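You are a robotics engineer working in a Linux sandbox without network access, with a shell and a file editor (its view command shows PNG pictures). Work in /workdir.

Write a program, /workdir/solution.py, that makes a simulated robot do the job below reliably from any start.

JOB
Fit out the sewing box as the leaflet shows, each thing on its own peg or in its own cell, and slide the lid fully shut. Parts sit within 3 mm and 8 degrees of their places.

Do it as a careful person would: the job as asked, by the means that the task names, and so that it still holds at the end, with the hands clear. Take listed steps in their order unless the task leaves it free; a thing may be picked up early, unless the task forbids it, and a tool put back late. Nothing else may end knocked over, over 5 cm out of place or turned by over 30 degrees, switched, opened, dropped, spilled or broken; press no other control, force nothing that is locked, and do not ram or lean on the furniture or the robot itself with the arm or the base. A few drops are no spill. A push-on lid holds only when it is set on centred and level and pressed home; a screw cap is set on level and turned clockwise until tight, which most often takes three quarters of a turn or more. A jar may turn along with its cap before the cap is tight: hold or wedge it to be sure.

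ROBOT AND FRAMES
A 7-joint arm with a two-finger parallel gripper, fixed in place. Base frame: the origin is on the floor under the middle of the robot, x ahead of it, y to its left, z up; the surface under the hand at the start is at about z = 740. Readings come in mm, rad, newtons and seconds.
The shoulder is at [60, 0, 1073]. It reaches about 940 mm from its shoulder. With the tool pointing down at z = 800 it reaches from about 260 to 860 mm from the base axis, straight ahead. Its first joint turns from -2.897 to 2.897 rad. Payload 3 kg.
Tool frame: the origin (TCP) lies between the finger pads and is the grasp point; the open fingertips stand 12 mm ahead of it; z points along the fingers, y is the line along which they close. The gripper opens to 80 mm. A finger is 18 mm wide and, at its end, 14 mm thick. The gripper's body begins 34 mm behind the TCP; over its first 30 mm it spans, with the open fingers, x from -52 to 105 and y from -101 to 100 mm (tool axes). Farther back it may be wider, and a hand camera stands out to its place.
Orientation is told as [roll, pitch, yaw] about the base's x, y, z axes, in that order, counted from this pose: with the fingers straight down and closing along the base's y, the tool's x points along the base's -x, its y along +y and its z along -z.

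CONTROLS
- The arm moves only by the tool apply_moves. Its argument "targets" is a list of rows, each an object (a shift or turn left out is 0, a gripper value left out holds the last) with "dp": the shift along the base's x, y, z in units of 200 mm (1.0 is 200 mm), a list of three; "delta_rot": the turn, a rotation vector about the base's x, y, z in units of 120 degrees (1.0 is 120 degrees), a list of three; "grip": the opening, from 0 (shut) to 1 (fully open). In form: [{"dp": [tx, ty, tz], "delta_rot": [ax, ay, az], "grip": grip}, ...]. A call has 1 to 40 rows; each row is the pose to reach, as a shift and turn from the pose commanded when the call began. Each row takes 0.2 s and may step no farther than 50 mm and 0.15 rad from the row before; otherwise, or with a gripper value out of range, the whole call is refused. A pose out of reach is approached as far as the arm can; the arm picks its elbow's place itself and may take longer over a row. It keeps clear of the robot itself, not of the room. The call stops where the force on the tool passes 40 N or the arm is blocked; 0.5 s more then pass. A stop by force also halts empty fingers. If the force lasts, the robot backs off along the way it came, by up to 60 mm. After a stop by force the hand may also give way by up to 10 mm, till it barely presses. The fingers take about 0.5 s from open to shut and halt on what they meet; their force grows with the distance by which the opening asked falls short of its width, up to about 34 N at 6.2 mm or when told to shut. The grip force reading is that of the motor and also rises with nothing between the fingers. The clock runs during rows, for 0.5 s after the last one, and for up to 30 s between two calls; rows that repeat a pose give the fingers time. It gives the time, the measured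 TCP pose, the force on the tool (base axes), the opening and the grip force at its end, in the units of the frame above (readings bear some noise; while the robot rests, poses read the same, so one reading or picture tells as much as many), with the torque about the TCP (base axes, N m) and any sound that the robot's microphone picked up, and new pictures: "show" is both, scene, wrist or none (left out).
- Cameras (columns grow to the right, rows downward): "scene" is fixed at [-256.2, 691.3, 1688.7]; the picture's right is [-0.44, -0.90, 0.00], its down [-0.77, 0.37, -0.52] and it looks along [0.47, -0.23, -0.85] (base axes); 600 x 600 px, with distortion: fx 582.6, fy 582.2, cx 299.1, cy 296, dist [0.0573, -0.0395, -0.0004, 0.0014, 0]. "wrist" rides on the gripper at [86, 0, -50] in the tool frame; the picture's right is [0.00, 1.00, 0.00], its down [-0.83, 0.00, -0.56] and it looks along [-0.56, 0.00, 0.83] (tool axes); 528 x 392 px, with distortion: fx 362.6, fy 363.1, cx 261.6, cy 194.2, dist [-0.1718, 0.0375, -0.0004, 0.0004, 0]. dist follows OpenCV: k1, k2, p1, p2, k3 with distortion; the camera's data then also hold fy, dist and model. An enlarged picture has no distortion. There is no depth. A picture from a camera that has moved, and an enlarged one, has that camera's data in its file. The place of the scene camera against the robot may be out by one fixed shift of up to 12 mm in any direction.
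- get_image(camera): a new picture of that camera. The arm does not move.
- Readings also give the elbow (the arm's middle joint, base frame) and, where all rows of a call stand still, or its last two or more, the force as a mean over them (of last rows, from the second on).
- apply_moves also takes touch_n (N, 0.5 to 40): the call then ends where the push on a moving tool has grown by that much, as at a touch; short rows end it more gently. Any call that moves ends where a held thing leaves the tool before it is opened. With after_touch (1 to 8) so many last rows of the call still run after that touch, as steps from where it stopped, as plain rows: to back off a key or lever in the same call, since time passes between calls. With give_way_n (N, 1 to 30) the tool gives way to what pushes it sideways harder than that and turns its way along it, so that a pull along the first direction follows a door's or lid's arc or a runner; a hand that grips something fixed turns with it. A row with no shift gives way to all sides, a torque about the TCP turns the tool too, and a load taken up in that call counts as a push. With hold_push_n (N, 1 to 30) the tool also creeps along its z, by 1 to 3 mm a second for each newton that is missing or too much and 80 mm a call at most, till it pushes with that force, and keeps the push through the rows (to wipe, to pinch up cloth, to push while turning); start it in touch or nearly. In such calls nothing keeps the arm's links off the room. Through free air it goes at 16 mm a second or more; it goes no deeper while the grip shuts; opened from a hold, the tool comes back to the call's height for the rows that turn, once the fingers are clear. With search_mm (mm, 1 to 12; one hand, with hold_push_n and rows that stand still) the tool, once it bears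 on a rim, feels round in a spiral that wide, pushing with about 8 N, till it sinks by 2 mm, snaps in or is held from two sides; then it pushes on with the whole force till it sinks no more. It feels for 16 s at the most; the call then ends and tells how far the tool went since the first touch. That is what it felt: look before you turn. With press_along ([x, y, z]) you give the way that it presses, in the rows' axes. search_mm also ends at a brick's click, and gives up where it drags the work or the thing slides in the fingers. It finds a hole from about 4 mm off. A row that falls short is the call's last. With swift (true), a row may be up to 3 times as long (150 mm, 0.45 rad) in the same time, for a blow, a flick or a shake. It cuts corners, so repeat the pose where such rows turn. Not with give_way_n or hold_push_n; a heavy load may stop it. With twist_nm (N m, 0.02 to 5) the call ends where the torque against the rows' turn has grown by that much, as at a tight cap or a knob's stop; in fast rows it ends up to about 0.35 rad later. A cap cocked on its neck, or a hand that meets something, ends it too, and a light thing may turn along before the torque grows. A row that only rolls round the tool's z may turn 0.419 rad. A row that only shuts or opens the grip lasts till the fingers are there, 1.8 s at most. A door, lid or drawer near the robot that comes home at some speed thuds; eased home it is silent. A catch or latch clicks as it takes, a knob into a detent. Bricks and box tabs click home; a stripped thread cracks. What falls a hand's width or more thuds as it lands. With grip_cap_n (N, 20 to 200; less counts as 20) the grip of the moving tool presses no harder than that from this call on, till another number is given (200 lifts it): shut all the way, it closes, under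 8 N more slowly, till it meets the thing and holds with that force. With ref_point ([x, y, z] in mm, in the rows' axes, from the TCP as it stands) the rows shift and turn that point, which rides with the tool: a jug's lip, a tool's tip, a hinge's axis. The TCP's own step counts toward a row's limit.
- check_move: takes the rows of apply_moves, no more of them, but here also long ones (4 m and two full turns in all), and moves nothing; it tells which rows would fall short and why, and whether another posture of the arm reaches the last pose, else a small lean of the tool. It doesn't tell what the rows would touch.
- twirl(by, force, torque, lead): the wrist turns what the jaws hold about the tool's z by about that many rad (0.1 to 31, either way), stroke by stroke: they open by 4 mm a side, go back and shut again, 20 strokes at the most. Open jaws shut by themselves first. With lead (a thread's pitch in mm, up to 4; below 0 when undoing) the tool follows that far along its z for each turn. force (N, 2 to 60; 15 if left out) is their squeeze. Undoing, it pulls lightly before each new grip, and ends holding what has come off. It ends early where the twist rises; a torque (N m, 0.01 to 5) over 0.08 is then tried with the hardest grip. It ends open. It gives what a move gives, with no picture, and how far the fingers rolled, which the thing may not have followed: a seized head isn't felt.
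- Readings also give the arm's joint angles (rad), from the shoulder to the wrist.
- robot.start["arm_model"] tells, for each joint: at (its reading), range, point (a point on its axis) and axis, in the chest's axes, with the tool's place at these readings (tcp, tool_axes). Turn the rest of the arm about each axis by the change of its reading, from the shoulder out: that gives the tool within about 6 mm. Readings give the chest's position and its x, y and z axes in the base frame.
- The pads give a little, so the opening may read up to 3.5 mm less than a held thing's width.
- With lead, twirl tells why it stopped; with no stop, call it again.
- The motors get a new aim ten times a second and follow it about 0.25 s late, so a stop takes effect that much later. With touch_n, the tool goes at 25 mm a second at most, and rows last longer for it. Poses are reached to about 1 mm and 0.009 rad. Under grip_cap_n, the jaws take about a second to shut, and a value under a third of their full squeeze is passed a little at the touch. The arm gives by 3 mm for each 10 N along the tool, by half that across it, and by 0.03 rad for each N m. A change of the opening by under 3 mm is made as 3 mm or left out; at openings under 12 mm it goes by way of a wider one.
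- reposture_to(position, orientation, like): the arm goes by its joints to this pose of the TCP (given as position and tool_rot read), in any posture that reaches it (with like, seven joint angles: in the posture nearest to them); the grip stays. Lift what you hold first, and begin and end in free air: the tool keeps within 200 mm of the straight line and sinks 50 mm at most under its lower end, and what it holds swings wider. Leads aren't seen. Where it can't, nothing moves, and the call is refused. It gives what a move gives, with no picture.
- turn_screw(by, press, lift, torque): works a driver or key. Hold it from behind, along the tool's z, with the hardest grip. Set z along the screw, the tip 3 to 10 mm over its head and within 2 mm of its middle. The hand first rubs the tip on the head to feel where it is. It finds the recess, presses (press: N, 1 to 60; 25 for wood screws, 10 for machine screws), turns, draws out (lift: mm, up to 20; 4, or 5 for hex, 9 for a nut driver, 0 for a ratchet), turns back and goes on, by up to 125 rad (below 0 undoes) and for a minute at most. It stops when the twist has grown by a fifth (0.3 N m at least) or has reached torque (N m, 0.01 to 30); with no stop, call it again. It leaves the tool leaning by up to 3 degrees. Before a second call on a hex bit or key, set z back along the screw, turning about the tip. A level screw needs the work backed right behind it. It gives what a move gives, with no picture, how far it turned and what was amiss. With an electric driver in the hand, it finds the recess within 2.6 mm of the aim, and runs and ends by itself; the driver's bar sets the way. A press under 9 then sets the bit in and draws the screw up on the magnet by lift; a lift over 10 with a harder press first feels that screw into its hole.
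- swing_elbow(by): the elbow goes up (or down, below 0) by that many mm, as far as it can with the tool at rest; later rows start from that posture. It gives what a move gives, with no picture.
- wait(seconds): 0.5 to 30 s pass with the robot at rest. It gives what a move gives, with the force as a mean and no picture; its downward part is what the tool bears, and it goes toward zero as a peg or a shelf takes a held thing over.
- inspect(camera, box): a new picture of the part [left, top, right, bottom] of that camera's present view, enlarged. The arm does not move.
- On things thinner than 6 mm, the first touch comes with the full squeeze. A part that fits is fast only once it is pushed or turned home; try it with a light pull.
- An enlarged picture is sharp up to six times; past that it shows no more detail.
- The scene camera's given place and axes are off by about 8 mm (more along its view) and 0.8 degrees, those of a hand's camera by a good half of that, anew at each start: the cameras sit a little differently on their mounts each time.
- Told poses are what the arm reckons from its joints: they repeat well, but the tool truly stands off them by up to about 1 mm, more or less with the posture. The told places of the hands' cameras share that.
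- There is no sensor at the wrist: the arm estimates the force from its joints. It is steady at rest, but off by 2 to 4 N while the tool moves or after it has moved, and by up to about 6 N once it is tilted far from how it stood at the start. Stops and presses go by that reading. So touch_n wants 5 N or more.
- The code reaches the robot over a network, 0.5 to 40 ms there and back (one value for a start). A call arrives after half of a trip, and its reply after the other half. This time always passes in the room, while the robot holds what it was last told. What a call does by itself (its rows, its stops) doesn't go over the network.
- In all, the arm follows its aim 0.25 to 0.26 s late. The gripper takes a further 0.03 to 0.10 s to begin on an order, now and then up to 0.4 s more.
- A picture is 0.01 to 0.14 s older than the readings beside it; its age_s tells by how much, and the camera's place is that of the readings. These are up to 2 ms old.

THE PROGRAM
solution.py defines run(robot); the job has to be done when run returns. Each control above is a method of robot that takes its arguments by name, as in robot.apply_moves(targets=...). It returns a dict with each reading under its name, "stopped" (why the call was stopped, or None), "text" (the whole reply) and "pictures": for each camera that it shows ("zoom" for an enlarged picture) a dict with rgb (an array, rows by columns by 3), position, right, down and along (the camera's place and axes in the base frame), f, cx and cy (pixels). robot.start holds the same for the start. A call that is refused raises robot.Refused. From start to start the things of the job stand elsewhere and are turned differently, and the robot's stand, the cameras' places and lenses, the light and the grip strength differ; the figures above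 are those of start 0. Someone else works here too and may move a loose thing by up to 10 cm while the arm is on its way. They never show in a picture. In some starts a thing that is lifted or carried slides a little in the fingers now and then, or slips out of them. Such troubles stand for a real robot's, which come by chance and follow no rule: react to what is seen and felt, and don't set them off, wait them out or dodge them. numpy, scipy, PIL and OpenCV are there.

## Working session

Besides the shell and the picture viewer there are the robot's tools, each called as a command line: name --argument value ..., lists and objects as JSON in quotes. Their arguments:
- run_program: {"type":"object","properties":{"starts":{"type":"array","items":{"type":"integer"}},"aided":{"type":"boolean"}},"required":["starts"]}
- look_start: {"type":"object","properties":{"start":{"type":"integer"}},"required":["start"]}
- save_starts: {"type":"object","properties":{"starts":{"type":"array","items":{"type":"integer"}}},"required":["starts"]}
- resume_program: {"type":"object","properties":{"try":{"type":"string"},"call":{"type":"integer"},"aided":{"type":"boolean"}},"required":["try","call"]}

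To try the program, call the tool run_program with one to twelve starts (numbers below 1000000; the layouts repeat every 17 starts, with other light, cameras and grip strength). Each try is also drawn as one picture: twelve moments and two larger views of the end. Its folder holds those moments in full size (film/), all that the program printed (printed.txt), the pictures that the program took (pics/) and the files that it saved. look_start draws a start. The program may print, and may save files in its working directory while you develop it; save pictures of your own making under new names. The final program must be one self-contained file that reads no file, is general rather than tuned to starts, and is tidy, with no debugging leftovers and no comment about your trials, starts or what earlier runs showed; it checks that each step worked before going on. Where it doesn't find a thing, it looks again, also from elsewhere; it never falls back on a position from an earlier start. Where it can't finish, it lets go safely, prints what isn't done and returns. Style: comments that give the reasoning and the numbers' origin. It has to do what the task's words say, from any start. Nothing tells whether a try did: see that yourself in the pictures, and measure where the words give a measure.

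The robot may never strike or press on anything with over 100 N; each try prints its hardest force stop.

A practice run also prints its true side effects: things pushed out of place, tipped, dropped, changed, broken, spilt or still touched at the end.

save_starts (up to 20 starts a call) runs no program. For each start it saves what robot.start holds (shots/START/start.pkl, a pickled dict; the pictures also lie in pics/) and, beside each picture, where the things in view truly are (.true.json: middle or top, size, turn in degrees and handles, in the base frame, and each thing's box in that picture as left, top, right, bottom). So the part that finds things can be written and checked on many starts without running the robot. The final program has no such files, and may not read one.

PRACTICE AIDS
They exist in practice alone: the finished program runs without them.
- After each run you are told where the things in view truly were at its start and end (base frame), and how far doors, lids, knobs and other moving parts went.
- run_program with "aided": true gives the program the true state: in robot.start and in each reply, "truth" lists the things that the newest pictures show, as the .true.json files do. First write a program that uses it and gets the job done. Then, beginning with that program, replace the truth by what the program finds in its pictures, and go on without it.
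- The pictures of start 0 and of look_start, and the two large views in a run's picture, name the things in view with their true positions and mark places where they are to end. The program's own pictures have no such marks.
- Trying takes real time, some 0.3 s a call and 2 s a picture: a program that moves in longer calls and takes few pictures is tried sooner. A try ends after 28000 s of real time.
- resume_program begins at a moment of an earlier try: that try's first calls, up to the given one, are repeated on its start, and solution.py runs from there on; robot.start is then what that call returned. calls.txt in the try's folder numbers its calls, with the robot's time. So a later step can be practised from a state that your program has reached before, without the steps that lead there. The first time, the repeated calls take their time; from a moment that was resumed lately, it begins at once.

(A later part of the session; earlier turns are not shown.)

```bash
cd /workdir && python3 dev/sm.py 016_start16 016_start12; cat dev/trace.py; cat dev/w4.py; cat dev/w2.py
```

```text
== 016_start16
[68s p16] locate divider holder find0.64 find0.60 find0.58 find0.77,0.75,0.74 fit0.58 find0.58 [-230.9 -135.6 9.1] tilt 0 yaw 135 
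[75s p18] locate bobbin fit0.51 find0.52 [238.1 -275. 0.2] tilt 90 yaw 128 | e [-1.6 -0.5 -0.1] tilt 90 yaw 129.0
[82s p20] locate tape measure fit0.29 find0.69 [411.5 -177.3 7.8] tilt 24 yaw 2 | e [-1.4 -0.6 -0.6] tilt 23 yaw -166.0
[90s p22] locate long divider fit0.57 find0.57 [-277.4 -146.8 24.] tilt 0 yaw 45 | e [-0.9 -0.8 0.1] tilt 0 yaw 45.0
[90s p22] plan True cost 4.4 grip 0.0 w 5 rooms [8.8 6.1] (tilt 0 spin 104 r 776) (tilt 0 spin 25 r 764)
[112s p24] hold 0.55 moved [-0.6 -0.5 -0.7] turned [0. -0.1 0.1] w 4.2 | e [-2.1 -1.3 -0.1] tilt 0 yaw -59.0
[120s p24] let go  [-0. 0.1 -0.4] force [-1.7 0.4 2.8]
[128s p26] track box True 0.72 [525.6 588.1 747.6] -58.9
[128s p26] locate long divider fit0.48 find0.48 HOME err 0.9 mm 0.2 deg [0.6 -0.3 -0.6] | e [-1.6 -1. -1.1] tilt 0 yaw -59.0
[139s p28] locate short divider fit0.50 find0.49 [-181.8 -124.1 23.5] tilt 0 yaw 45 | e [-1.5 -1.3 -0.7] tilt 0 yaw 45.0
[139s p28] plan True cost 0.0 grip 0.0 w 5 rooms [8. 10.] (tilt 0 spin -69 r 730) (tilt 0 spin -69 r 739)
[152s p30] hold 0.38 moved [-0.2 0.4 -0.1] turned [0.4 -0.4 0.5] w 4.4 | e [-2.3 -1.2 -1.3] tilt 1 yaw 31.0
[160s p30] let go  [-0.2 0.5 -0.4] force [-3. -3.1 1.6]
[170s p32] locate short divider fit0.35 find0.34,0.18,0.16 HOME err 0.9 mm 0.2 deg [-0.9 0.1 -0.] | e [-2.9 -2.3 0.] tilt 0 yaw 32.0
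[182s p34] locate short divider fit0.46 find0.47 [-229.5 -136.9 25.2] tilt 0 yaw 45 | e [-2.2 -2.5 1.5] tilt 0 yaw 45.0
[182s p34] plan True cost 0.1 grip 0.0 w 5 rooms [10. 10.] (tilt 0 spin -72 r 750) (tilt 0 spin -63 r 712)
[185s p35] grasp False opening 19.4
[191s p37] locate short divider fit0.50 find0.50 [-230.7 -135.3 22.3] tilt 0 yaw 45 | e [-1.5 -0.8 -1.4] tilt 0 yaw 45.0
[191s p37] plan True cost 0.5 grip 0.0 w 5 rooms [7.3 10.] (tilt 0 spin -72 r 751) (tilt 0 spin -63 r 712)
[206s p39] hold 0.45 moved [-0.4 0.5 -0.1] turned [0.3 -0.1 0.3] w 4.4 | e [-1.8 -0.6 -1.7] tilt 1 yaw 31.0
[206s p39] track box True 0.50 [526.1 588.6 747.6] -58.9
[214s p39] let go  [-0.1 0.2 -1.2] force [-2. -1.5 0.5]
[223s p41] track box True 0.61 [526. 587.7 747.9] -58.9
[223s p41] locate short divider fit0.43 find0.45 HOME err 5.2 mm 0.3 deg [-1.8 2. -4.5] | e [-4. -0.4 -4.6] tilt 0 yaw 32.0
[223s p41] plan True cost 0.0 grip 0.0 w 5 rooms [10. 10.] (tilt 0 spin -63 r 711) (tilt 0 spin -63 r 712)
[230s p42] grasp False opening 19.1
[237s p44] locate short divider fit0.48 find0.41,0.20,0.19 HOME err 7.8 mm 0.4 deg [-3.9 2.5 -6.2] | e [-6.2 -0.7 -6.2] tilt 0 yaw 32.0
[237s p44] plan True cost 0.0 grip 0.0 w 5 rooms [10. 10.] (tilt 0 spin -63 r 709) (tilt 0 spin -63 r 712)
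[246s p45] grasp False opening 19.1
[254s p47] locate short divider fit0.36 find0.39,0.17,0.16 HOME err 4.2 mm 0.3 deg [3.9 -0.3 1.5] | e [2.2 0.6 1.8] tilt 0 yaw 32.0
[254s p47] plan True cost 0.0 grip 0.0 w 5 rooms [10. 10.] (tilt 0 spin -63 r 716) (tilt 0 spin -63 r 712)
[265s p48] grasp False opening 19.4
[272s p50] locate short divider fit0.45 find0.46 HOME err 4.1 mm 0.3 deg [-1.5 1.6 -3.5] | e [-3.6 -0.5 -3.5] tilt 0 yaw 32.0
[272s p50] plan True cost 0.0 grip 0.0 w 5 rooms [10. 10.] (tilt 0 spin -63 r 711) (tilt 0 spin -63 r 712)
[286s p52] hold 0.39 moved [-0.4 0.7 0.3] turned [0.5 0.8 0.2] w 4.4 | e [-3.3 -1. -2.5] tilt 0 yaw 31.0
[286s p52] track box True 0.50 [525.6 588.9 747.4] -59.0
[292s p52] STOP touch r3o [521.5, 543.0, 814.0] [-1.0, -1.5, 0.8] 4.4 []
[294s p53] hold 0.42 moved [0. 0. 0.] turned [0.1 -0. -0.1] w 4.4 | e [-4.1 -1.3 -2.1] tilt 4 yaw 32.0
[294s p53] track box True 0.50 [526.5 589.5 747.6] -58.9
[300s p53] STOP touch r6o [522.5, 543.7, 804.4] [-1.8, -0.4, 0.2] 4.6 []
[301s p54] hold 0.39 moved [0.1 0. -0.3] turned [0. -0.5 0.1] w 4.5 | e [-4.7 -2.2 -4.8] tilt 19 yaw 31.0
[308s p54] STOP touch r7o [523.4, 544.9, 803.1] [-2.4, 0.6, 1.0] 4.5 []
[310s p55] hold 0.40 moved [0.1 0. -0.3] turned [0.2 -0.5 0.2] w 4.5 | e [-5.1 -2. -5.5] tilt 19 yaw 31.0
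[317s p55] STOP touch r9o [523.1, 543.0, 796.7] [-3.6, -0.5, -1.2] 4.5 []
[319s p56] hold 0.37 moved [0.1 0.1 -0.4] turned [-0. -0.6 0.] w 4.6 | e [-5.7 -2.6 -6.3] tilt 27 yaw 32.0
[326s p56] STOP touch r10 [524.6, 544.4, 796.7] [-3.2, -1.6, 3.2] 4.5 []
[328s p57] hold 0.36 moved [0.1 0. -0.3] turned [0.1 -0.5 0.1] w 4.6 | e [-5.2 -3.2 -7.5] tilt 28 yaw 32.0
[335s p57] STOP touch r10 [523.4, 543.1, 796.5] [-1.5, -0.4, 3.7] 4.6 []
[340s p58] hold 0.44 moved [0.1 -0.1 -0.4] turned [0.1 -0.6 0.1] w 4.6 | e [-5.6 -0.8 -7.4] tilt 28 yaw 0.0
[343s p58] STOP touch r11 [624.4, 312.6, 790.9] [0.0, -0.1, 0.0] 4.6 []
[343s p58] let go  [-34.7 -249.2 3.4] force [0. -0.1 0.]
[353s p60] locate short divider fit0.29 find0.61 [295. -49.8 17.4] tilt 0 yaw -0 | e [-1.3 -0.5 -1.] tilt 0 yaw 0.0
[353s p60] plan True cost 0.0 grip 0.0 w 5 rooms [10. 10.] (tilt 0 spin -73 r 657) (tilt 0 spin -63 r 714)
[366s p62] hold 0.45 moved [-0.4 0.5 -0.1] turned [0.4 -0.3 0.3] w 4.4 | e [-1.9 -0.8 -1.6] tilt 0 yaw 31.0
[374s p62] let go  [-0. 0.4 -1.1] force [-2.6 1.9 1.2]
[383s p64] track box True 0.59 [527. 588.5 748.1] -58.6
[383s p64] locate short divider fit0.42 find0.46 HOME err 7.0 mm 0.2 deg [3.1 2.5 -5.8] | e [-0.8 2.4 -5.7] tilt 0 yaw 32.0
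[383s p64] plan True cost 0.0 grip 0.0 w 5 rooms [10. 10.] (tilt 0 spin -63 r 717) (tilt 0 spin -63 r 713)
[390s p65] grasp False opening 18.6
[395s p67] locate short divider fit0.42 find0.43,0.16 HOME err 1.7 mm 1.0 deg [0.9 0.4 -1.3] | e [-1.6 -0.4 -1.2] tilt 0 yaw 32.0
   ok: pin 65/67 0.6
[438s p75] locate orange reel fit0.60 find0.59 [218.1 139.8 4.1] tilt 90 yaw 135 | e [-2.4 -1.1 -0.1] tilt 90 yaw -45.0
[438s p75] plan False cost inf grip 4.9 w 25.9 rooms [0. 0.] (tilt 135 spin 145 r 867) (tilt 30 spin -76 r 619)
[447s p77] locate purple reel fit0.56 find0.57 [253.4 149.2 3.9] tilt 90 yaw 138 | e [-2. -1.3 -0.3] tilt 90 yaw 138.0
[454s p79] locate green reel fit0.61 [162.8 33.8 17.8] tilt 0 yaw -0 | e [-1.7 -1.1 -0.2] tilt 0 yaw -168.0
[454s p79] plan True cost 1.9 grip 0.0 w 25.9 rooms [10. 7.9] (tilt 7 spin 36 r 745) (tilt 7 spin -49 r 790)
[466s p81] hold 0.58 moved [-0.6 0.4 -0.3] turned [-0.2 0.2 0.] w 24.4 | e [-2. -0.2 -1.1] tilt 0 yaw 119.0
[466s p81] track box True 0.67 [526.7 589.3 747.9] -58.6
[472s p81] let go  [0. 0.3 0.4] force [-1.6 -1.5 0.8]
[481s p83] locate green reel fit0.57 find0.57 HOME err 0.8 mm 0.1 deg [0.2 0.3 -0.8] | e [-1.6 -0.1 -0.7] tilt 0 yaw 118.0
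[490s p85] locate purple reel fit0.49 find0.49 [254.5 148.9 4.] tilt 90 yaw 138 | e [-2. -1.1 -0.4] tilt 90 yaw 138.0
[490s p85] plan False cost inf grip 4.9 w 25.9 rooms [0. 0.] (tilt 135 spin 151 r 875) (tilt 30 spin -76 r 619)
[498s p87] locate orange reel fit0.51 find0.51 [219. 141.5 2.5] tilt 90 yaw 135 | e [-0.9 0.4 -1.8] tilt 90 yaw -45.0
[503s p89] locate thimble fit0.59 find0.59 [332.6 113.3 10.7] tilt 0 yaw 0 | e [-1.7 -0.3 -0.6] tilt 0 yaw -85.0
[516s p91] hold 0.57 moved [0.2 0.4 0.] turned [-0.2 -0.3 0.1] w 14.7 | e [-1. -0.4 -0.7] tilt 0 yaw -113.0
[519s p91] let go  [163. -130.7 -22.2] force [-1.7 0.6 2.4]
[527s p93] locate thimble fit0.53 find0.53 [246.6 -88.2 9.6] tilt 0 yaw -0 | e [-1.5 0.1 -1.1] tilt 0 yaw -113.0
[535s p95] locate purple reel fit0.53 find0.54 [254.7 148.7 4.1] tilt 90 yaw 138 | e [-2.1 -1.3 -0.3] tilt 90 yaw 138.0
[535s p95] plan False cost inf grip 4.9 w 25.9 rooms [0. 0.] (tilt 135 spin 151 r 875) (tilt 30 spin 83 r 627)
[542s p97] locate orange reel fit0.57 find0.57 [219.4 139.7 3.9] tilt 90 yaw 135 | e [-2.2 -0.9 -0.4] tilt 90 yaw -45.0
[549s p99] locate thimble fit0.60 [246.9 -88.6 10.3] tilt 0 yaw -0 | e [-1.7 -0.3 -0.4] tilt 0 yaw -113.0
[549s p99] plan True cost 10.3 grip 1.4 w 16.5 rooms [9.3 1.4] (tilt 7 spin -108 r 616) (tilt 7 spin -58 r 767)
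[565s p101] hold 0.43 moved [-0.2 0.7 -0.1] turned [0.1 -0.2 -0.] w 15.0 | e [-2.5 -0.4 -0.9] tilt 1 yaw -51.0
[571s p101] let go  [-0.1 -0. 8.2] force [-3.8 -0.4 -0.5]
[579s p103] locate thimble fit0.40 find0.19 HOME err 1.2 mm 0.1 deg [-0.5 -0.8 -0.7] | e [-1.2 -0.6 -0.6] tilt 0 yaw -96.0
[588s p105] locate bobbin block fit0.58 find0.58 [-128.2 -253.6 14.5] tilt 0 yaw 153 | e [-1.1 -1.2 -0.] tilt 0 yaw 153.0
[588s p105] plan True cost 11.3 grip 1.9 w 36.2 rooms [10. 4.9] (tilt 0 spin -55 r 577) (tilt 0 spin -66 r 709)
[604s p107] hold 0.22 moved [-0. 0.5 -0.1] turned [-0.2 -0.9 -0.3] w 35.1 | e [-0.8 -0.1 -0.5] tilt 0 yaw 121.0
[609s p107] let go  [-0. 0. 16.2] force [-2. 0.9 -0.3]
[618s p109] track box True 0.63 [526.9 588.7 748.] -58.6
[671s p122] STOP None [750.0, 425.2, 1027.1] [-2.6, 0.8, -0.3] 80.0 ['out of reach, approached as far as the arm can: row 7 (row 7: the arm is stretched; short by 30.0 mm and 0.0 rad)']
[745s p141] locate bobbin block find0.26 find0.26 find find0.30 fit0.31 find0.31 HOME err 2.2 mm 3.2 deg [0.4 1.9 -1.] | e [-1.4 -1.1 -0.2] tilt 0 yaw 118.0
   ok: bob 68/52 1.0
[793s p149] locate bobbin fit0.61 [243.4 -178.6 5.3] tilt 0 yaw 0 | e [-2.4 -1.3 -1.] tilt 0 yaw -38.0
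[793s p149] plan True cost 18.4 grip 4.9 w 20.2 rooms [6.3 1.5] (tilt 15 spin 102 r 524) (tilt 15 spin 67 r 737)
[811s p151] hold 0.36 moved [-0.2 -0.3 1.] turned [0.1 -0.4 0.] w 19.1 | e [-2.1 -1.3 -1.6] tilt 3 yaw -53.0
[816s p151] let go  [0. -0.2 11.4] force [-2.7 0.4 0.6]
[824s p153] locate bobbin fit0.49 find0.49 HOME err 1.0 mm 0.2 deg [0.1 -0.1 1.] | e [-1.2 -1.4 -0.6] tilt 0 yaw -55.0
[832s p155] locate bobbin fit0.67 [320.7 -158.9 5.9] tilt 0 yaw 0 | e [-2.1 -1.1 -0.7] tilt 0 yaw 166.0
[832s p155] plan True cost 20.1 grip 4.9 w 20.2 rooms [8.8 1.1] (tilt 0 spin -55 r 550) (tilt 0 spin -41 r 717)
[851s p157] hold 0.36 moved [-0.3 0.6 1.4] turned [-0.1 -0.5 0.] w 18.4 | e [-1.8 -1.2 -0.5] tilt 0 yaw -150.0
[851s p157] track box False 0.38 [527.2 588.4 748.1] -58.6
[857s p159] locate box fit0.68 [0. 0. 29.5] tilt 0 yaw -59 | e [-2. -1.1 -0.7] tilt 0 yaw -58.0
[862s p160] hold 0.38 moved [-0.1 0.2 -0.] turned [0. -0.2 0.] w 18.3 | e [-1.9 -1. -0.7] tilt 0 yaw -150.0
[862s p160] track box False 0.41 [527. 588.9 747.8] -58.7
[868s p162] locate box fit0.69 [0. 0. 29.5] tilt 0 yaw -59 | e [-1.9 -1.2 -0.7] tilt 0 yaw -58.0
[874s p163] hold 0.38 moved [0. 0. -0.1] turned [0. -0. 0.] w 18.2 | e [-1.8 -0.7 -0.4] tilt 0 yaw -147.0
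[879s p163] let go  [-0.3 1.4 12.8] force [-2.6 1.6 0.4]
[888s p165] track box True 0.68 [527. 588.3 748.] -58.6
[888s p165] locate bobbin fit0.61 HOME err 1.1 mm 0.0 deg [-0.5 0.6 0.7] | e [-1.1 -1.6 -0.9] tilt 0 yaw -149.0
[895s p167] locate bobbin fit0.47 find0.27,0.26 [237.9 -278.1 0.7] tilt 90 yaw 128 | e [-1.7 -1.5 -0.2] tilt 90 yaw 129.0
[895s p167] plan False cost 12.8 grip 0.4 w 20.2 rooms [3.7 4.5] (tilt 45 spin 139 r 423) (tilt 15 spin -73 r 534)
[920s p169] hold 0.09 moved [0. 0. 0.] turned [0. 0. 0.] w 18.3 | e [-0. -0.7 0.4] tilt 32 yaw -154.0
[924s p169] let go  [287.3 -104.2 -17.9] force [-3.4 -1.4 2.1]
[931s p171] locate bobbin fit0.12 find0.74 [292.7 -172.1 6.5] tilt 0 yaw -0 | e [-1.7 -0.2 -0.4] tilt 0 yaw -157.0
[931s p171] plan True cost 18.6 grip 4.9 w 20.2 rooms [9.2 1.3] (tilt 0 spin -43 r 534) (tilt 0 spin -84 r 703)
[946s p173] hold 0.41 moved [0.1 0.6 1.2] turned [-0.2 -0.1 0.] w 18.9 | e [-1.3 -0.4 -0.2] tilt 1 yaw -179.0
[946s p173] track box True 0.48 [528.3 589.5 747.7] -58.7
[951s p173] let go  [-0. -0.4 11.2] force [-0.3 -0.5 0.8]
[962s p175] track box True 0.60 [527.2 588.4 748.2] -58.5
[962s p175] locate bobbin fit0.49 find0.50 HOME err 1.0 mm 0.0 deg [-0.1 -0. 1.] | e [-2. -1. -0.5] tilt 0 yaw 178.0
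[969s p177] locate tape measure fit0.54 find0.54 [410.7 -181.9 8.4] tilt 24 yaw 2 | e [-1.2 -0.7 -0.3] tilt 23 yaw -166.0
[978s p179] tab [410.7 -181.9 8.4] tilt 24 yaw -166 | e [-1.2 -0.7 -0.3] tilt 23 yaw -166.0
[978s p179] plan True cost 20.7 grip 2.8 w 50 rooms [9.5 1.9] (tilt 30 spin -88 r 550) (tilt 7 spin -10 r 704)
[996s p181] hold 0.59 moved [-0.6 0.5 -0.2] turned [0.3 -0. 0.1] w 48.5 | e [-2.2 -1.1 -0.5] tilt 0 yaw -58.0
[1001s p181] let go  [-0.4 0.2 17.3] force [-2.1 -0.3 0.5]
[1009s p183] track box True 0.49 [526.3 588.3 748.1] -58.9
[1009s p183] locate tape measure fit0.56 find0.57 HOME err 2.0 mm 0.0 deg [-1.1 1.5 -0.7] | e [-2. -0.2 -0.6] tilt 0 yaw -58.0
   ok: pin 55/48 1.7
[1066s p194] locate orange reel fit0.44 fit0.48 fit0.34 fit0.59 fit0.58 find0.58 [217.5 142.1 3.9] tilt 90 yaw 135 | e [-2. -0.4 -0.3] tilt 90 yaw -45.0
[1066s p194] plan False cost inf grip 4.9 w 25.9 rooms [0. 0.] (tilt 135 spin 145 r 868) (tilt 30 spin -73 r 537)
[1075s p196] locate purple reel fit0.53 find0.55 [252.7 151.1 4.] tilt 90 yaw 138 | e [-2.1 -1. -0.2] tilt 90 yaw 138.0
[1082s p198] locate purple reel fit0.60 fit0.54 find0.54 [252.9 151.1 4.1] tilt 90 yaw 138 | e [-2. -1. -0.1] tilt 90 yaw 138.0
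[1082s p198] plan False cost inf grip 4.9 w 25.9 rooms [0. 0.] (tilt 135 spin 151 r 875) (tilt 30 spin -73 r 537)
[1089s p200] locate orange reel fit0.58 find0.58 [217.7 141.4 4.3] tilt 90 yaw 135 | e [-2.5 -0.9 0.1] tilt 90 yaw -45.0
[1089s p200] recheck fit0.36 fit0.34 fit0.58 fit0.55 fit0.59 fit0.57 fit0.55 fit0.54 ['0.4', '1.0', '0.9', '0.8', '278.3', '0.8', '237.7', '0.9', '2.0', '0.9', '1.0', '1.1', '1.0', '1.7', '0.8']
[1093s p200] end cpu 154s mem 248 MB
== 016_start12
[72s p16] locate thimble find0.62 find0.67 find0.41 find0.72,0.69,0.56 fit0.38 find0.58 [-401.3 -81.3 4.1] tilt 180 yaw -0 | e [1.1 -1. 0.4] tilt 180 yaw 111.0
[81s p18] locate long divider fit0.58 find0.58 [372.9 4.4 13.4] tilt 11 yaw 177 | e [0.2 0.1 0.5] tilt 11 yaw 177.0
[81s p18] plan True cost 3.0 grip 0.0 w 5 rooms [10. 6.1] (tilt 7 spin 55 r 774) (tilt 0 spin 41 r 645)
[102s p20] hold 0.57 moved [0.2 0.9 0.6] turned [-1. 0.2 -0.] w 4.3 | e [1.1 -0.1 0.5] tilt 0 yaw 135.0
[102s p20] track box False 0.36 [494.3 497.1 748.6] 134.9
[110s p22] locate box fit0.56 find0.56 [0. 0. 29.5] tilt 0 yaw -45 | e [0.1 -0.8 -0.1] tilt 0 yaw -45.0
[114s p23] hold 0.58 moved [0. -0.1 -0.] turned [0. 0. 0.1] w 4.3 | e [-0.1 -0.7 0.3] tilt 1 yaw -45.0
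[114s p23] track box True 0.69 [495.7 495.6 748.2] -45.2
[123s p23] let go  [-0.3 -0.5 -0.1] force [0.2 -0.9 2.6]
[132s p25] track box True 0.61 [495.5 496.7 748.2] -45.2
[132s p25] locate long divider fit0.48 find0.47 HOME err 1.1 mm 0.1 deg [0.6 0.1 -0.9] | e [0.9 0.1 -0.6] tilt 0 yaw -45.0
   ok: sho 51/46 0.8
[184s p33] locate short divider fit0.48 find0.48 [-249. -37. 23.8] tilt 0 yaw 45 | e [1. -0.2 -0.2] tilt 0 yaw 45.0
[184s p33] plan True cost 0.0 grip 0.0 w 5 rooms [8.9 10.] (tilt 0 spin 110 r 687) (tilt 0 spin -46 r 630)
[205s p35] hold 0.40 moved [0.3 -0.3 0.] turned [0. -0.4 -0.5] w 4.1 | e [-0.6 -2. 0.4] tilt 0 yaw -135.0
[205s p35] track box True 0.49 [494.6 495.6 748.8] -45.1
[213s p35] let go  [-0.1 -0.7 -0.8] force [-0.2 -2.2 2.5]
[222s p37] locate short divider fit0.49 find0.48 HOME err 0.6 mm 0.7 deg [0.2 -0.3 -0.5] | e [0.1 -1.2 -0.4] tilt 0 yaw -135.0
   ok: pin 59/53 0.3, ora 63/54 0.8, gre 59/52 0.6, pur 67/59 0.9
[382s p63] locate thimble fit0.48 find0.48 [400.1 80.5 2.6] tilt 180 yaw -0 | e [0.8 -1.5 0.2] tilt 180 yaw 111.0
[382s p63] plan False cost 9.5 grip 1.4 w 16.5 rooms [4.5 5.4] (tilt 45 spin 100 r 813) (tilt 30 spin -68 r 545)
[405s p65] hold 0.44 moved [-0. -0.5 1.4] turned [-0. -1.3 -0.1] w 16.5 | e [-0.7 -1. 0.2] tilt 104 yaw -79.0
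[409s p65] let go  [171. -191.2 -22.4] force [-0.8 -0.7 3.8]
[417s p67] locate thimble fit0.46 find0.43 [253.7 -149. 8.7] tilt 90 yaw -94 | e [-0.1 -1. -0.4] tilt 95 yaw -87.0
[417s p67] plan False cost 13.7 grip 0.4 w 16.5 rooms [1.6 4.9] (tilt 45 spin -71 r 556) (tilt 30 spin -69 r 540)
[433s p69] hold 0.47 moved [0.1 -0.1 -0.6] turned [0.2 3.1 -0.2] w 15.1 | e [-0.6 -0.8 -0.4] tilt 20 yaw -129.0
[437s p69] let go  [155.8 -191.5 -19.2] force [0.1 0.2 3.1]
   ok: thi 63/37 0.7
[479s p77] locate bobbin block fit0.57 find0.57 [-199.7 -137.2 14.3] tilt 0 yaw 133 | e [0.1 0. -0.2] tilt 0 yaw -47.0
[479s p77] plan True cost 11.3 grip 1.9 w 36.2 rooms [10. 4.8] (tilt 0 spin 109 r 593) (tilt 0 spin -49 r 614)
[500s p79] hold 0.27 moved [1.2 0.4 2.2] turned [0. -3.3 0.3] w 35.1 | e [0.5 -0.7 0.8] tilt 0 yaw 135.0
[505s p79] let go  [-0.3 -0. 18.7] force [-0.2 1.4 1.]
[514s p81] locate bobbin block fit0.34 find0.34 HOME err 1.2 mm 0.2 deg [-0.6 0.6 -0.8] | e [0.4 -0.5 -0.1] tilt 0 yaw 135.0
[522s p83] locate bobbin fit0.66 [223.8 -235.5 6.7] tilt 0 yaw -0 | e [0.4 -0.8 -0.8] tilt 0 yaw 88.0
[522s p83] plan True cost 15.6 grip 4.9 w 20.2 rooms [6.8 1.2] (tilt 7 spin 23 r 459) (tilt 7 spin -5 r 652)
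[539s p85] hold 0.28 moved [0.6 0.1 1.6] turned [0. -0.5 0.] w 19.2 | e [0.8 -0.6 0.1] tilt 0 yaw 87.0
[544s p85] let go  [-0.4 0.2 12.9] force [-0.5 -0.1 1.2]
[552s p87] locate bobbin fit0.55 find0.56 HOME err 1.4 mm 0.1 deg [-0.9 -0.1 1.1] | e [0.7 -0. -0.7] tilt 0 yaw 90.0
[560s p89] locate bobbin fit0.71 [333.2 -194. 6.9] tilt 0 yaw 0 | e [0.7 -1.1 -0.6] tilt 0 yaw 151.0
[560s p89] plan True cost 16.5 grip 4.9 w 20.2 rooms [5.8 1.2] (tilt 15 spin 62 r 547) (tilt 15 spin 88 r 649)
[577s p91] hold 0.42 moved [-0.3 0.6 1.2] turned [0.2 -0.3 0.] w 18.1 | e [-0.1 0.3 -0.3] tilt 1 yaw -151.0
[577s p91] track box True 0.58 [495.1 496.5 748.8] -45.0
[582s p91] let go  [0.4 -0.3 11.5] force [0.7 0.1 1.1]
[590s p93] track box True 0.59 [495.4 496. 748.2] -45.0
[590s p93] locate bobbin fit0.55 find0.56 HOME err 1.6 mm 0.1 deg [0.4 1.2 1.] | e [1.1 0.5 -0.8] tilt 0 yaw -154.0
[598s p95] locate bobbin fit0.64 [159. -185.9 6.3] tilt 0 yaw 0 | e [0.3 0.1 -0.8] tilt 0 yaw -19.0
[598s p95] plan True cost 21.2 grip 4.9 w 20.2 rooms [7.9 1.7] (tilt 0 spin 14 r 487) (tilt 0 spin -35 r 615)
[616s p97] hold 0.31 moved [0.3 0.2 1.5] turned [-0. -0.3 -0.] w 17.8 | e [0.4 -1.3 -0.1] tilt 0 yaw -54.0
[616s p97] track box True 0.47 [494.4 496.6 747.9] -45.0
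[622s p97] let go  [0.1 0.1 13.4] force [-1. -0.3 1.3]
[630s p99] track box True 0.64 [495.1 495.8 748.] -45.1
[630s p99] locate bobbin fit0.54 find0.54 HOME err 2.0 mm 0.1 deg [-1.6 0.2 1.1] | e [0.9 0.1 -0.8] tilt 0 yaw -51.0
   ok: bob 68/49 1.5, tap 67/69 0.7
[713s p113] locate pincushion fit0.27 find0.43 [-366.7 -147.6 14.7] tilt 10 yaw 0 | e [0.7 -0.2 -1.8] tilt 21 yaw 167.0
[713s p113] plan True cost 19.6 grip 2.8 w 49.6 rooms [7.7 1.8] (tilt 5 spin 38 r 655) (tilt 7 spin 75 r 643)
[729s p115] hold 0.31 moved [-0.4 0.6 3.7] turned [-0.4 6.5 0.1] w 48.9 | e [1.3 -0.2 1.4] tilt 8 yaw 175.0
[734s p115] let go  [0.2 0.2 21.6] force [0.6 0.3 0.3]
[742s p117] locate pincushion fit0.48 find0.48 HOME err 1.6 mm 0.1 deg [0.6 0. -1.5] | e [0.1 -0.1 -1.5] tilt 0 yaw 175.0
[752s p120] recheck fit0.41 fit0.41 fit0.34 fit0.45 fit0.55 fit0.64 fit0.65 fit0.58 fit0.30 fit0.40 fit0.31 fit0.58 fit0.52 fit0.59 fit0.50 ['0.6', '0.7', '0.3', '0.4', '1.0', '0.7', '0.7', '1.2', '0.
[763s p122] locate lid fit0.72 [3.5 -182.8 11.6] tilt 0 yaw -45 | e [0.3 -0.7 -0.4] tilt 0 yaw -45.0
[763s p122] lid depth 0.0 [-230. -182.8 -50.1] [-0.1 0. -0.1]
[772s p124] hold 0.64 moved [0.6 -0.4 -0.8] turned [0.6 0.2 -0.1] w 22.4 | e [-0.1 -0.8 -0.7] tilt 0 yaw -45.0
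[777s p125] hold 0.38 moved [0.3 0.2 -0.5] turned [0.4 -0.1 0.2] w 22.4 | e [-0.2 -0.8 -1.4] tilt 0 yaw -45.0
[780s p126] watch [26.3 -18.5 1.] force [-0.9 0.9 -0.2]
[784s p127] lid depth 16.3 [-16.3 -0.4 -0.7] [-0. 0.1 -0.1]
[789s p128] lid depth 45.3 [-45.3 -0.2 -0.5] [-0. 0.1 0.]
[789s p128] lid depth 45.3 [-45.3 -0.2 -0.5] [-0. 0.1 0.]
[793s p128] let go  force [0.4 -0.1 -2.2]
[801s p130] track box True 0.61 [495.3 495.2 748.6] -44.9
[801s p130] locate lid fit0.71 [103.9 0.1 60.2] tilt 0 yaw -45 
[801s p130] lid depth 129.6 [-129.6 0.1 -1.5] [-0. 0. -0.]
[823s p132] track box True 0.55 [494.4 495.9 748.6] -44.9
[823s p132] locate lid fit0.65 [2.2 0.2 60.1] tilt 0 yaw -45 
[823s p132] lid depth 231.3 [-231.3 0.2 -1.6] [-0.1 0. 0.1]
[824s p132] end cpu 112s mem 260 MB


# ======================= development trace (not part of the final program)
import time as _time, pickle as _pickle, traceback as _tb, resource as _res
np.set_printoptions(suppress=True, precision=1, linewidth=200)
_S = {"pics": [], "events": [], "job": None, "truth": [], "clock": 0}
_out = open("trace.txt", "w")
def _say(*a):
    print(f"[{_S['clock']:.0f}s p{len(_S['pics'])}]", *a, file=_out, flush=True)
class _Spy:
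    def __init__(self, robot): self.r = robot; self.start = robot.start; self.Refused = robot.Refused
    def __getattr__(self, name):
        def call(**k):
            r = getattr(self.r, name)(**k); _S["clock"] = r.get("clock", _S["clock"])
            for c, p in r.get("pictures", {}).items():
                _S["pics"].append((c, {a: b for a, b in p.items() if a != "rgb"}, _S["job"].arm.opening if _S["job"] else 80))
            if r.get("truth"): _S["truth"] = r["truth"]
            if name == "apply_moves" and (r["stopped"] or "out of reach" in r["text"]):
                _say("   STOP", str(r["stopped"])[:110], r["position"], r["ft_force"], r["gripper_width"], [l[:150] for l in r["text"].split("\n") if "reach" in l or "sound" in l])
            elif name == "apply_moves" and "sound" in r["text"]:
                _say("   ", [l[:150] for l in r["text"].split("\n") if "sound" in l])
            if name == "check_move" and _S.get("cm", 0) < 3: _S["cm"] = _S.get("cm", 0) + 1; _say("check", {a: b for a, b in r.items() if a != "pictures"})
            return r
        return call
def _event(name, part=None, **k):
    b = _S["job"].bench
    _S["events"].append(dict(name=name, pic=len(_S["pics"]), part=None if part is None else b.parts.index(part), poses=[None if p.pose is None else p.pose.copy() for p in b.parts],
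        held=None if b.held is None else b.parts.index(b.held), hold=None if b.hold is None else b.hold.copy(), tool=b.arm.pose.copy(), truth=_S["truth"], **k))
def _true(part):
    key = {"box": "sewing box", "divider holder": "XX", "bobbin": "cream bobbin", "tape measure": "tape"}.get(part.kind.name, part.kind.name.replace(" reel", " silk"))
    ts = [t for t in _S["truth"] if key in t["name"]]
    if not ts or part.pose is None: return ""
    t = min(ts, key=lambda t: norm(part.middle - t["centre"]))
    return f"| est-true {part.middle - t['centre']} tilt {t['tilt']} yaw {t['yaw']}"
def _where(part):
    if part.pose is None: return "NONE"
    return f"{carry(inv(_S['job'].box.pose), part.middle)} tilt {angle(part.pose[:3, 2], Z):.0f} yaw {heading(part.pose[:3, 0]):.0f}"
def _tool(T):
    return f"(tilt {angle(T[:3, 2], -Z):.0f} spin {spin(T):.0f} r {norm((T[:3, 3] - SHOULDER)[:2]):.0f})"
def _wrap(cls, name, after):
    if not hasattr(cls, name): return
    f = getattr(cls, name)
    def g(self, *a, **k):
        before = _S["job"].bench.hold if _S["job"] else None
        r = f(self, *a, **k); _S["before"] = before; after(self, r, *a); return r
    setattr(cls, name, g)
def _stock(b, r):
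    _S["camera"] = (b.camera.error, b.camera.gains, b.camera.table_warmth); _S["board"] = b.board
    _S["extras"] = [[(t.shape.solids, t.pose) for t in ts] for ts in (b.ground, b.leaflet, b.clutter)]
    _say("stock box", b.box.pose[:3, 3], "offset", b.arm.offset, " ".join(_S.pop("sc", [])), "leaflet", len(b.leaflet), "missing", [p.kind.name for p in b.parts if p.pose is None]); _event("stock")
_wrap(Bench, "take_stock", _stock)
_wrap(Bench, "fit", lambda b, r, part, *a: _S.setdefault("sc", []).append(f"fit{r[0]:.2f}"))
_wrap(Bench, "find", lambda b, r, part, *a: _S.setdefault("sc", []).append("find" + ",".join(f"{x[0]:.2f}" for x in r[:3])))
def _loc(b, r, part, *a):
    e = part.errors() if r and hasattr(part, "errors") and part.base.pose is not None else (99, 0)
    _say("locate", part.kind.name, " ".join(_S.pop("sc", [])[-6:]), _where(part) if e[0] > 9 else f"HOME err {e[0]:.1f} mm {e[1]:.1f} deg {carry(inv(part.home), part.middle) - part.shape.middle}", _true(part)); _event("locate", part)
_wrap(Bench, "locate", _loc)
_wrap(Job, "choose", lambda j, r, part: _say(f"  plan final={r[1]} cost {r[0].cost:.1f} grip {r[0].grip.cost:.1f} w {r[0].grip.width} rooms {np.array(r[0].rooms)}", *map(_tool, r[0].tools)))
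_wrap(Job, "grasp", lambda j, r, part, *a: (_say("  grasp", r, "opening", j.arm.opening), _event("pick", part)))
def _hold(j, r, view):
    h0, h1, m = _S["before"], j.bench.hold, j.bench.held.shape.middle
    _say(f"  hold {r:.2f} moved {view.tool[:3, :3] @ (carry(h1, m) - carry(h0, m))} turned {np.degrees(rotvec(h0, h1))} w {j.arm.opening}", _true(j.bench.held)); _event("hold", j.bench.held)
_wrap(Job, "measure_hold", _hold)
def _track(b, r, part, views):
    last = _S.get("box"); _S["box"] = b.box.pose
    if not r or (last is not None and norm((last - b.box.pose)[:3, 3]) > 0.9): _say("  track", part.kind.name, r, f"{likeness(part.kind, part.pose, views, b.cover(part)):.2f}", b.box.pose[:3, 3], f"{heading(b.box.pose[:3, 0]):.1f}"); _event("track", part)
_wrap(Bench, "track", _track)
_wrap(Bench, "watch_box", lambda b, r, *a: _say("  watch", (inv(a[0]) @ r)[:3, 3] if a else r[:3, 3] - b.box.pose[:3, 3], "force", b.arm.force))
_wrap(Bench, "find_tab", lambda b, r, part, *a: _say("  tab", _where(part), _true(part)))
_wrap(Job, "lid_depth", lambda j, r: _say(f"  lid depth {r:.1f}", carry(inv(j.lid_pose(0)), j.lid.pose[:3, 3]), np.degrees(rotvec(j.lid_pose(0), j.lid.pose))))
_wrap(Job, "recheck", lambda j, r: (_say("recheck", " ".join(_S.pop("sc", [])), [f"{p.errors()[0]:.1f}" for p in j.steps if p.pose is not None and p.base.pose is not None]), _event("recheck")))
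_let = Job.let_go
def _let_go(self, *a):
    part = self.bench.held; P = self.arm.pose @ self.bench.hold
    _say("  let go", "off home", carry(inv(part.home), carry(P, part.shape.middle)) - part.shape.middle if hasattr(part, "home") else "", "force", self.arm.force); _event("let", part)
    return _let(self, *a)
Job.let_go = _let_go
_init = Job.__init__
def _new(self, robot):
    _init(self, robot); _S["job"] = self
    if _ONLY is not None: self.steps = [p for i, p in enumerate(self.steps) if i in _ONLY]
Job.__init__ = _new
_run = run
def run(robot):
    try:
        _run(_Spy(robot))
    except Exception:
        _say(_tb.format_exc()); print(_tb.format_exc()[-600:])
    finally:
        u = _res.getrusage(_res.RUSAGE_SELF); _say(f"end cpu {u.ru_utime:.0f}s mem {u.ru_maxrss / 1000:.0f} MB")
        _S.pop("job"); _pickle.dump(_S, open("trace.pkl", "wb"))
from w2 import *
for L,i in ((1,5),(3,6),(11,6),(16,4),(16,6),(4,6),(7,7)):
    j,b=setup(L)
    for p in j.steps[:i]: p.pose=p.home
    p=j.steps[i]; o=j.takes(p,(0,-8,8,-16,16)); T=b.leaflet[0].pose@turn(X,30)
    print(L,p.kind.name,'board',carry(inv(b.board),p.middle),'leaflet',carry(inv(T),p.middle),'box',carry(inv(b.box.pose),p.middle),'r',norm((p.middle-SHOULDER)[:2]).round())
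    res=[]
    obs={'ground':b.ground,'leaf':b.leaflet,'clut':b.clutter,'box':[b.box],'other':b.known(p,b.box)}
    for g,G in enumerate(o.grips):
        ok=np.nonzero(np.isfinite(o.plain[g]))[0]
        if len(ok):
            r=clearance(o.obstacles,o.tools[g,ok],G.width+6,False)
            res+=[(r[k],g,ok[k]) for k in np.argsort(-r)[:3]]
    res=[(clearance(o.obstacles,o.tools[g,[k]],o.grips[g].width+6)[0],g,k) for _,g,k in sorted(res,reverse=True)[:40]]
    for r,g,k in sorted(res,reverse=True)[:3]:
        t=o.tools[g,k]; q=inv(b.board)@t
        print(f'   room {r:.1f} g{g} w{o.grips[g].width} gcost {o.grips[g].cost:.1f} plain {o.plain[g,k]:.1f} x {q[:3,0]} z {q[:3,2]}',{n:round(float(clearance(ts,t[None],o.grips[g].width+6)[0]),1) for n,ts in obs.items()})
from lib import *
exec(src('z'))
leaf=pickle.load(open('leaf.pkl','rb'))
class R: start=pickle.load(open('/workdir/shots/0/start.pkl','rb'))
def setup(L):
    s=17+L; j=Job(R()); b=j.bench; b.board=leaf[s][0]
    def mk(sol,pose):
        sh=Shape(1); sh.solids=sol; return Thing(sh,pose)
    b.leaflet,b.clutter=[Thing(Shape(1).solid((-212,212),(-2,150),(0,315)),leaf[s][1])],[mk(*t) for t in leaf[s][2]]
    b.ground=[Thing(board_shape(),b.board),Thing(Shape(1).solid((-900,900),(-600,600),(-200,0)),b.board)]
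    for p,P in zip(b.parts,pickle.load(open(f'poses{L}.pkl','rb'))): p.pose=P
    return j,b
if __name__=='__main__':
  for L in map(int,sys.argv[1:]):
    j,b=setup(L); line=[]; t0=time.time()
    for p in j.steps:
        txt=p.kind.name[:3]+(f'({angle(p.pose[:3,2],Z):.0f})' if abs(p.pose[2,2])<.98 else '')
        for i in range(4):
            plan,final=j.choose(p); txt+=f" {'' if final else 'P'}{plan.cost:.0f}"+(f"[{plan.rooms[0]:.1f}]" if plan.rooms[0]<2.5 else '')
            if np.isinf(plan.cost) and L==16 and i==0: j.steps[6].pose=shift(*carry(b.board,(250,0,9))); continue
            if final or np.isinf(plan.cost): break
            P=plan.tools[-1]@inv(plan.grip.pose); tl=angle(P[:3,2],Z); txt+=f'>{tl:.0f}'; p.pose=P
            if p.kind.is_round:
                p.pose=p.kind.grounded(turn(Z,heading(P[:3,2]))@turn(Y,90*(tl>45))); p.pose=shift(*P[:2,3],b.board[2,3]+9)@p.pose
        p.pose=p.home; line.append(txt)
    line.append(f'lid {Plan(j.takes(j.lid),j.lid_at(-20),j.lid_at(130)).cost:.0f}')
    print(L,f'{time.time()-t0:.0f}s','|'.join(line),flush=True)
```

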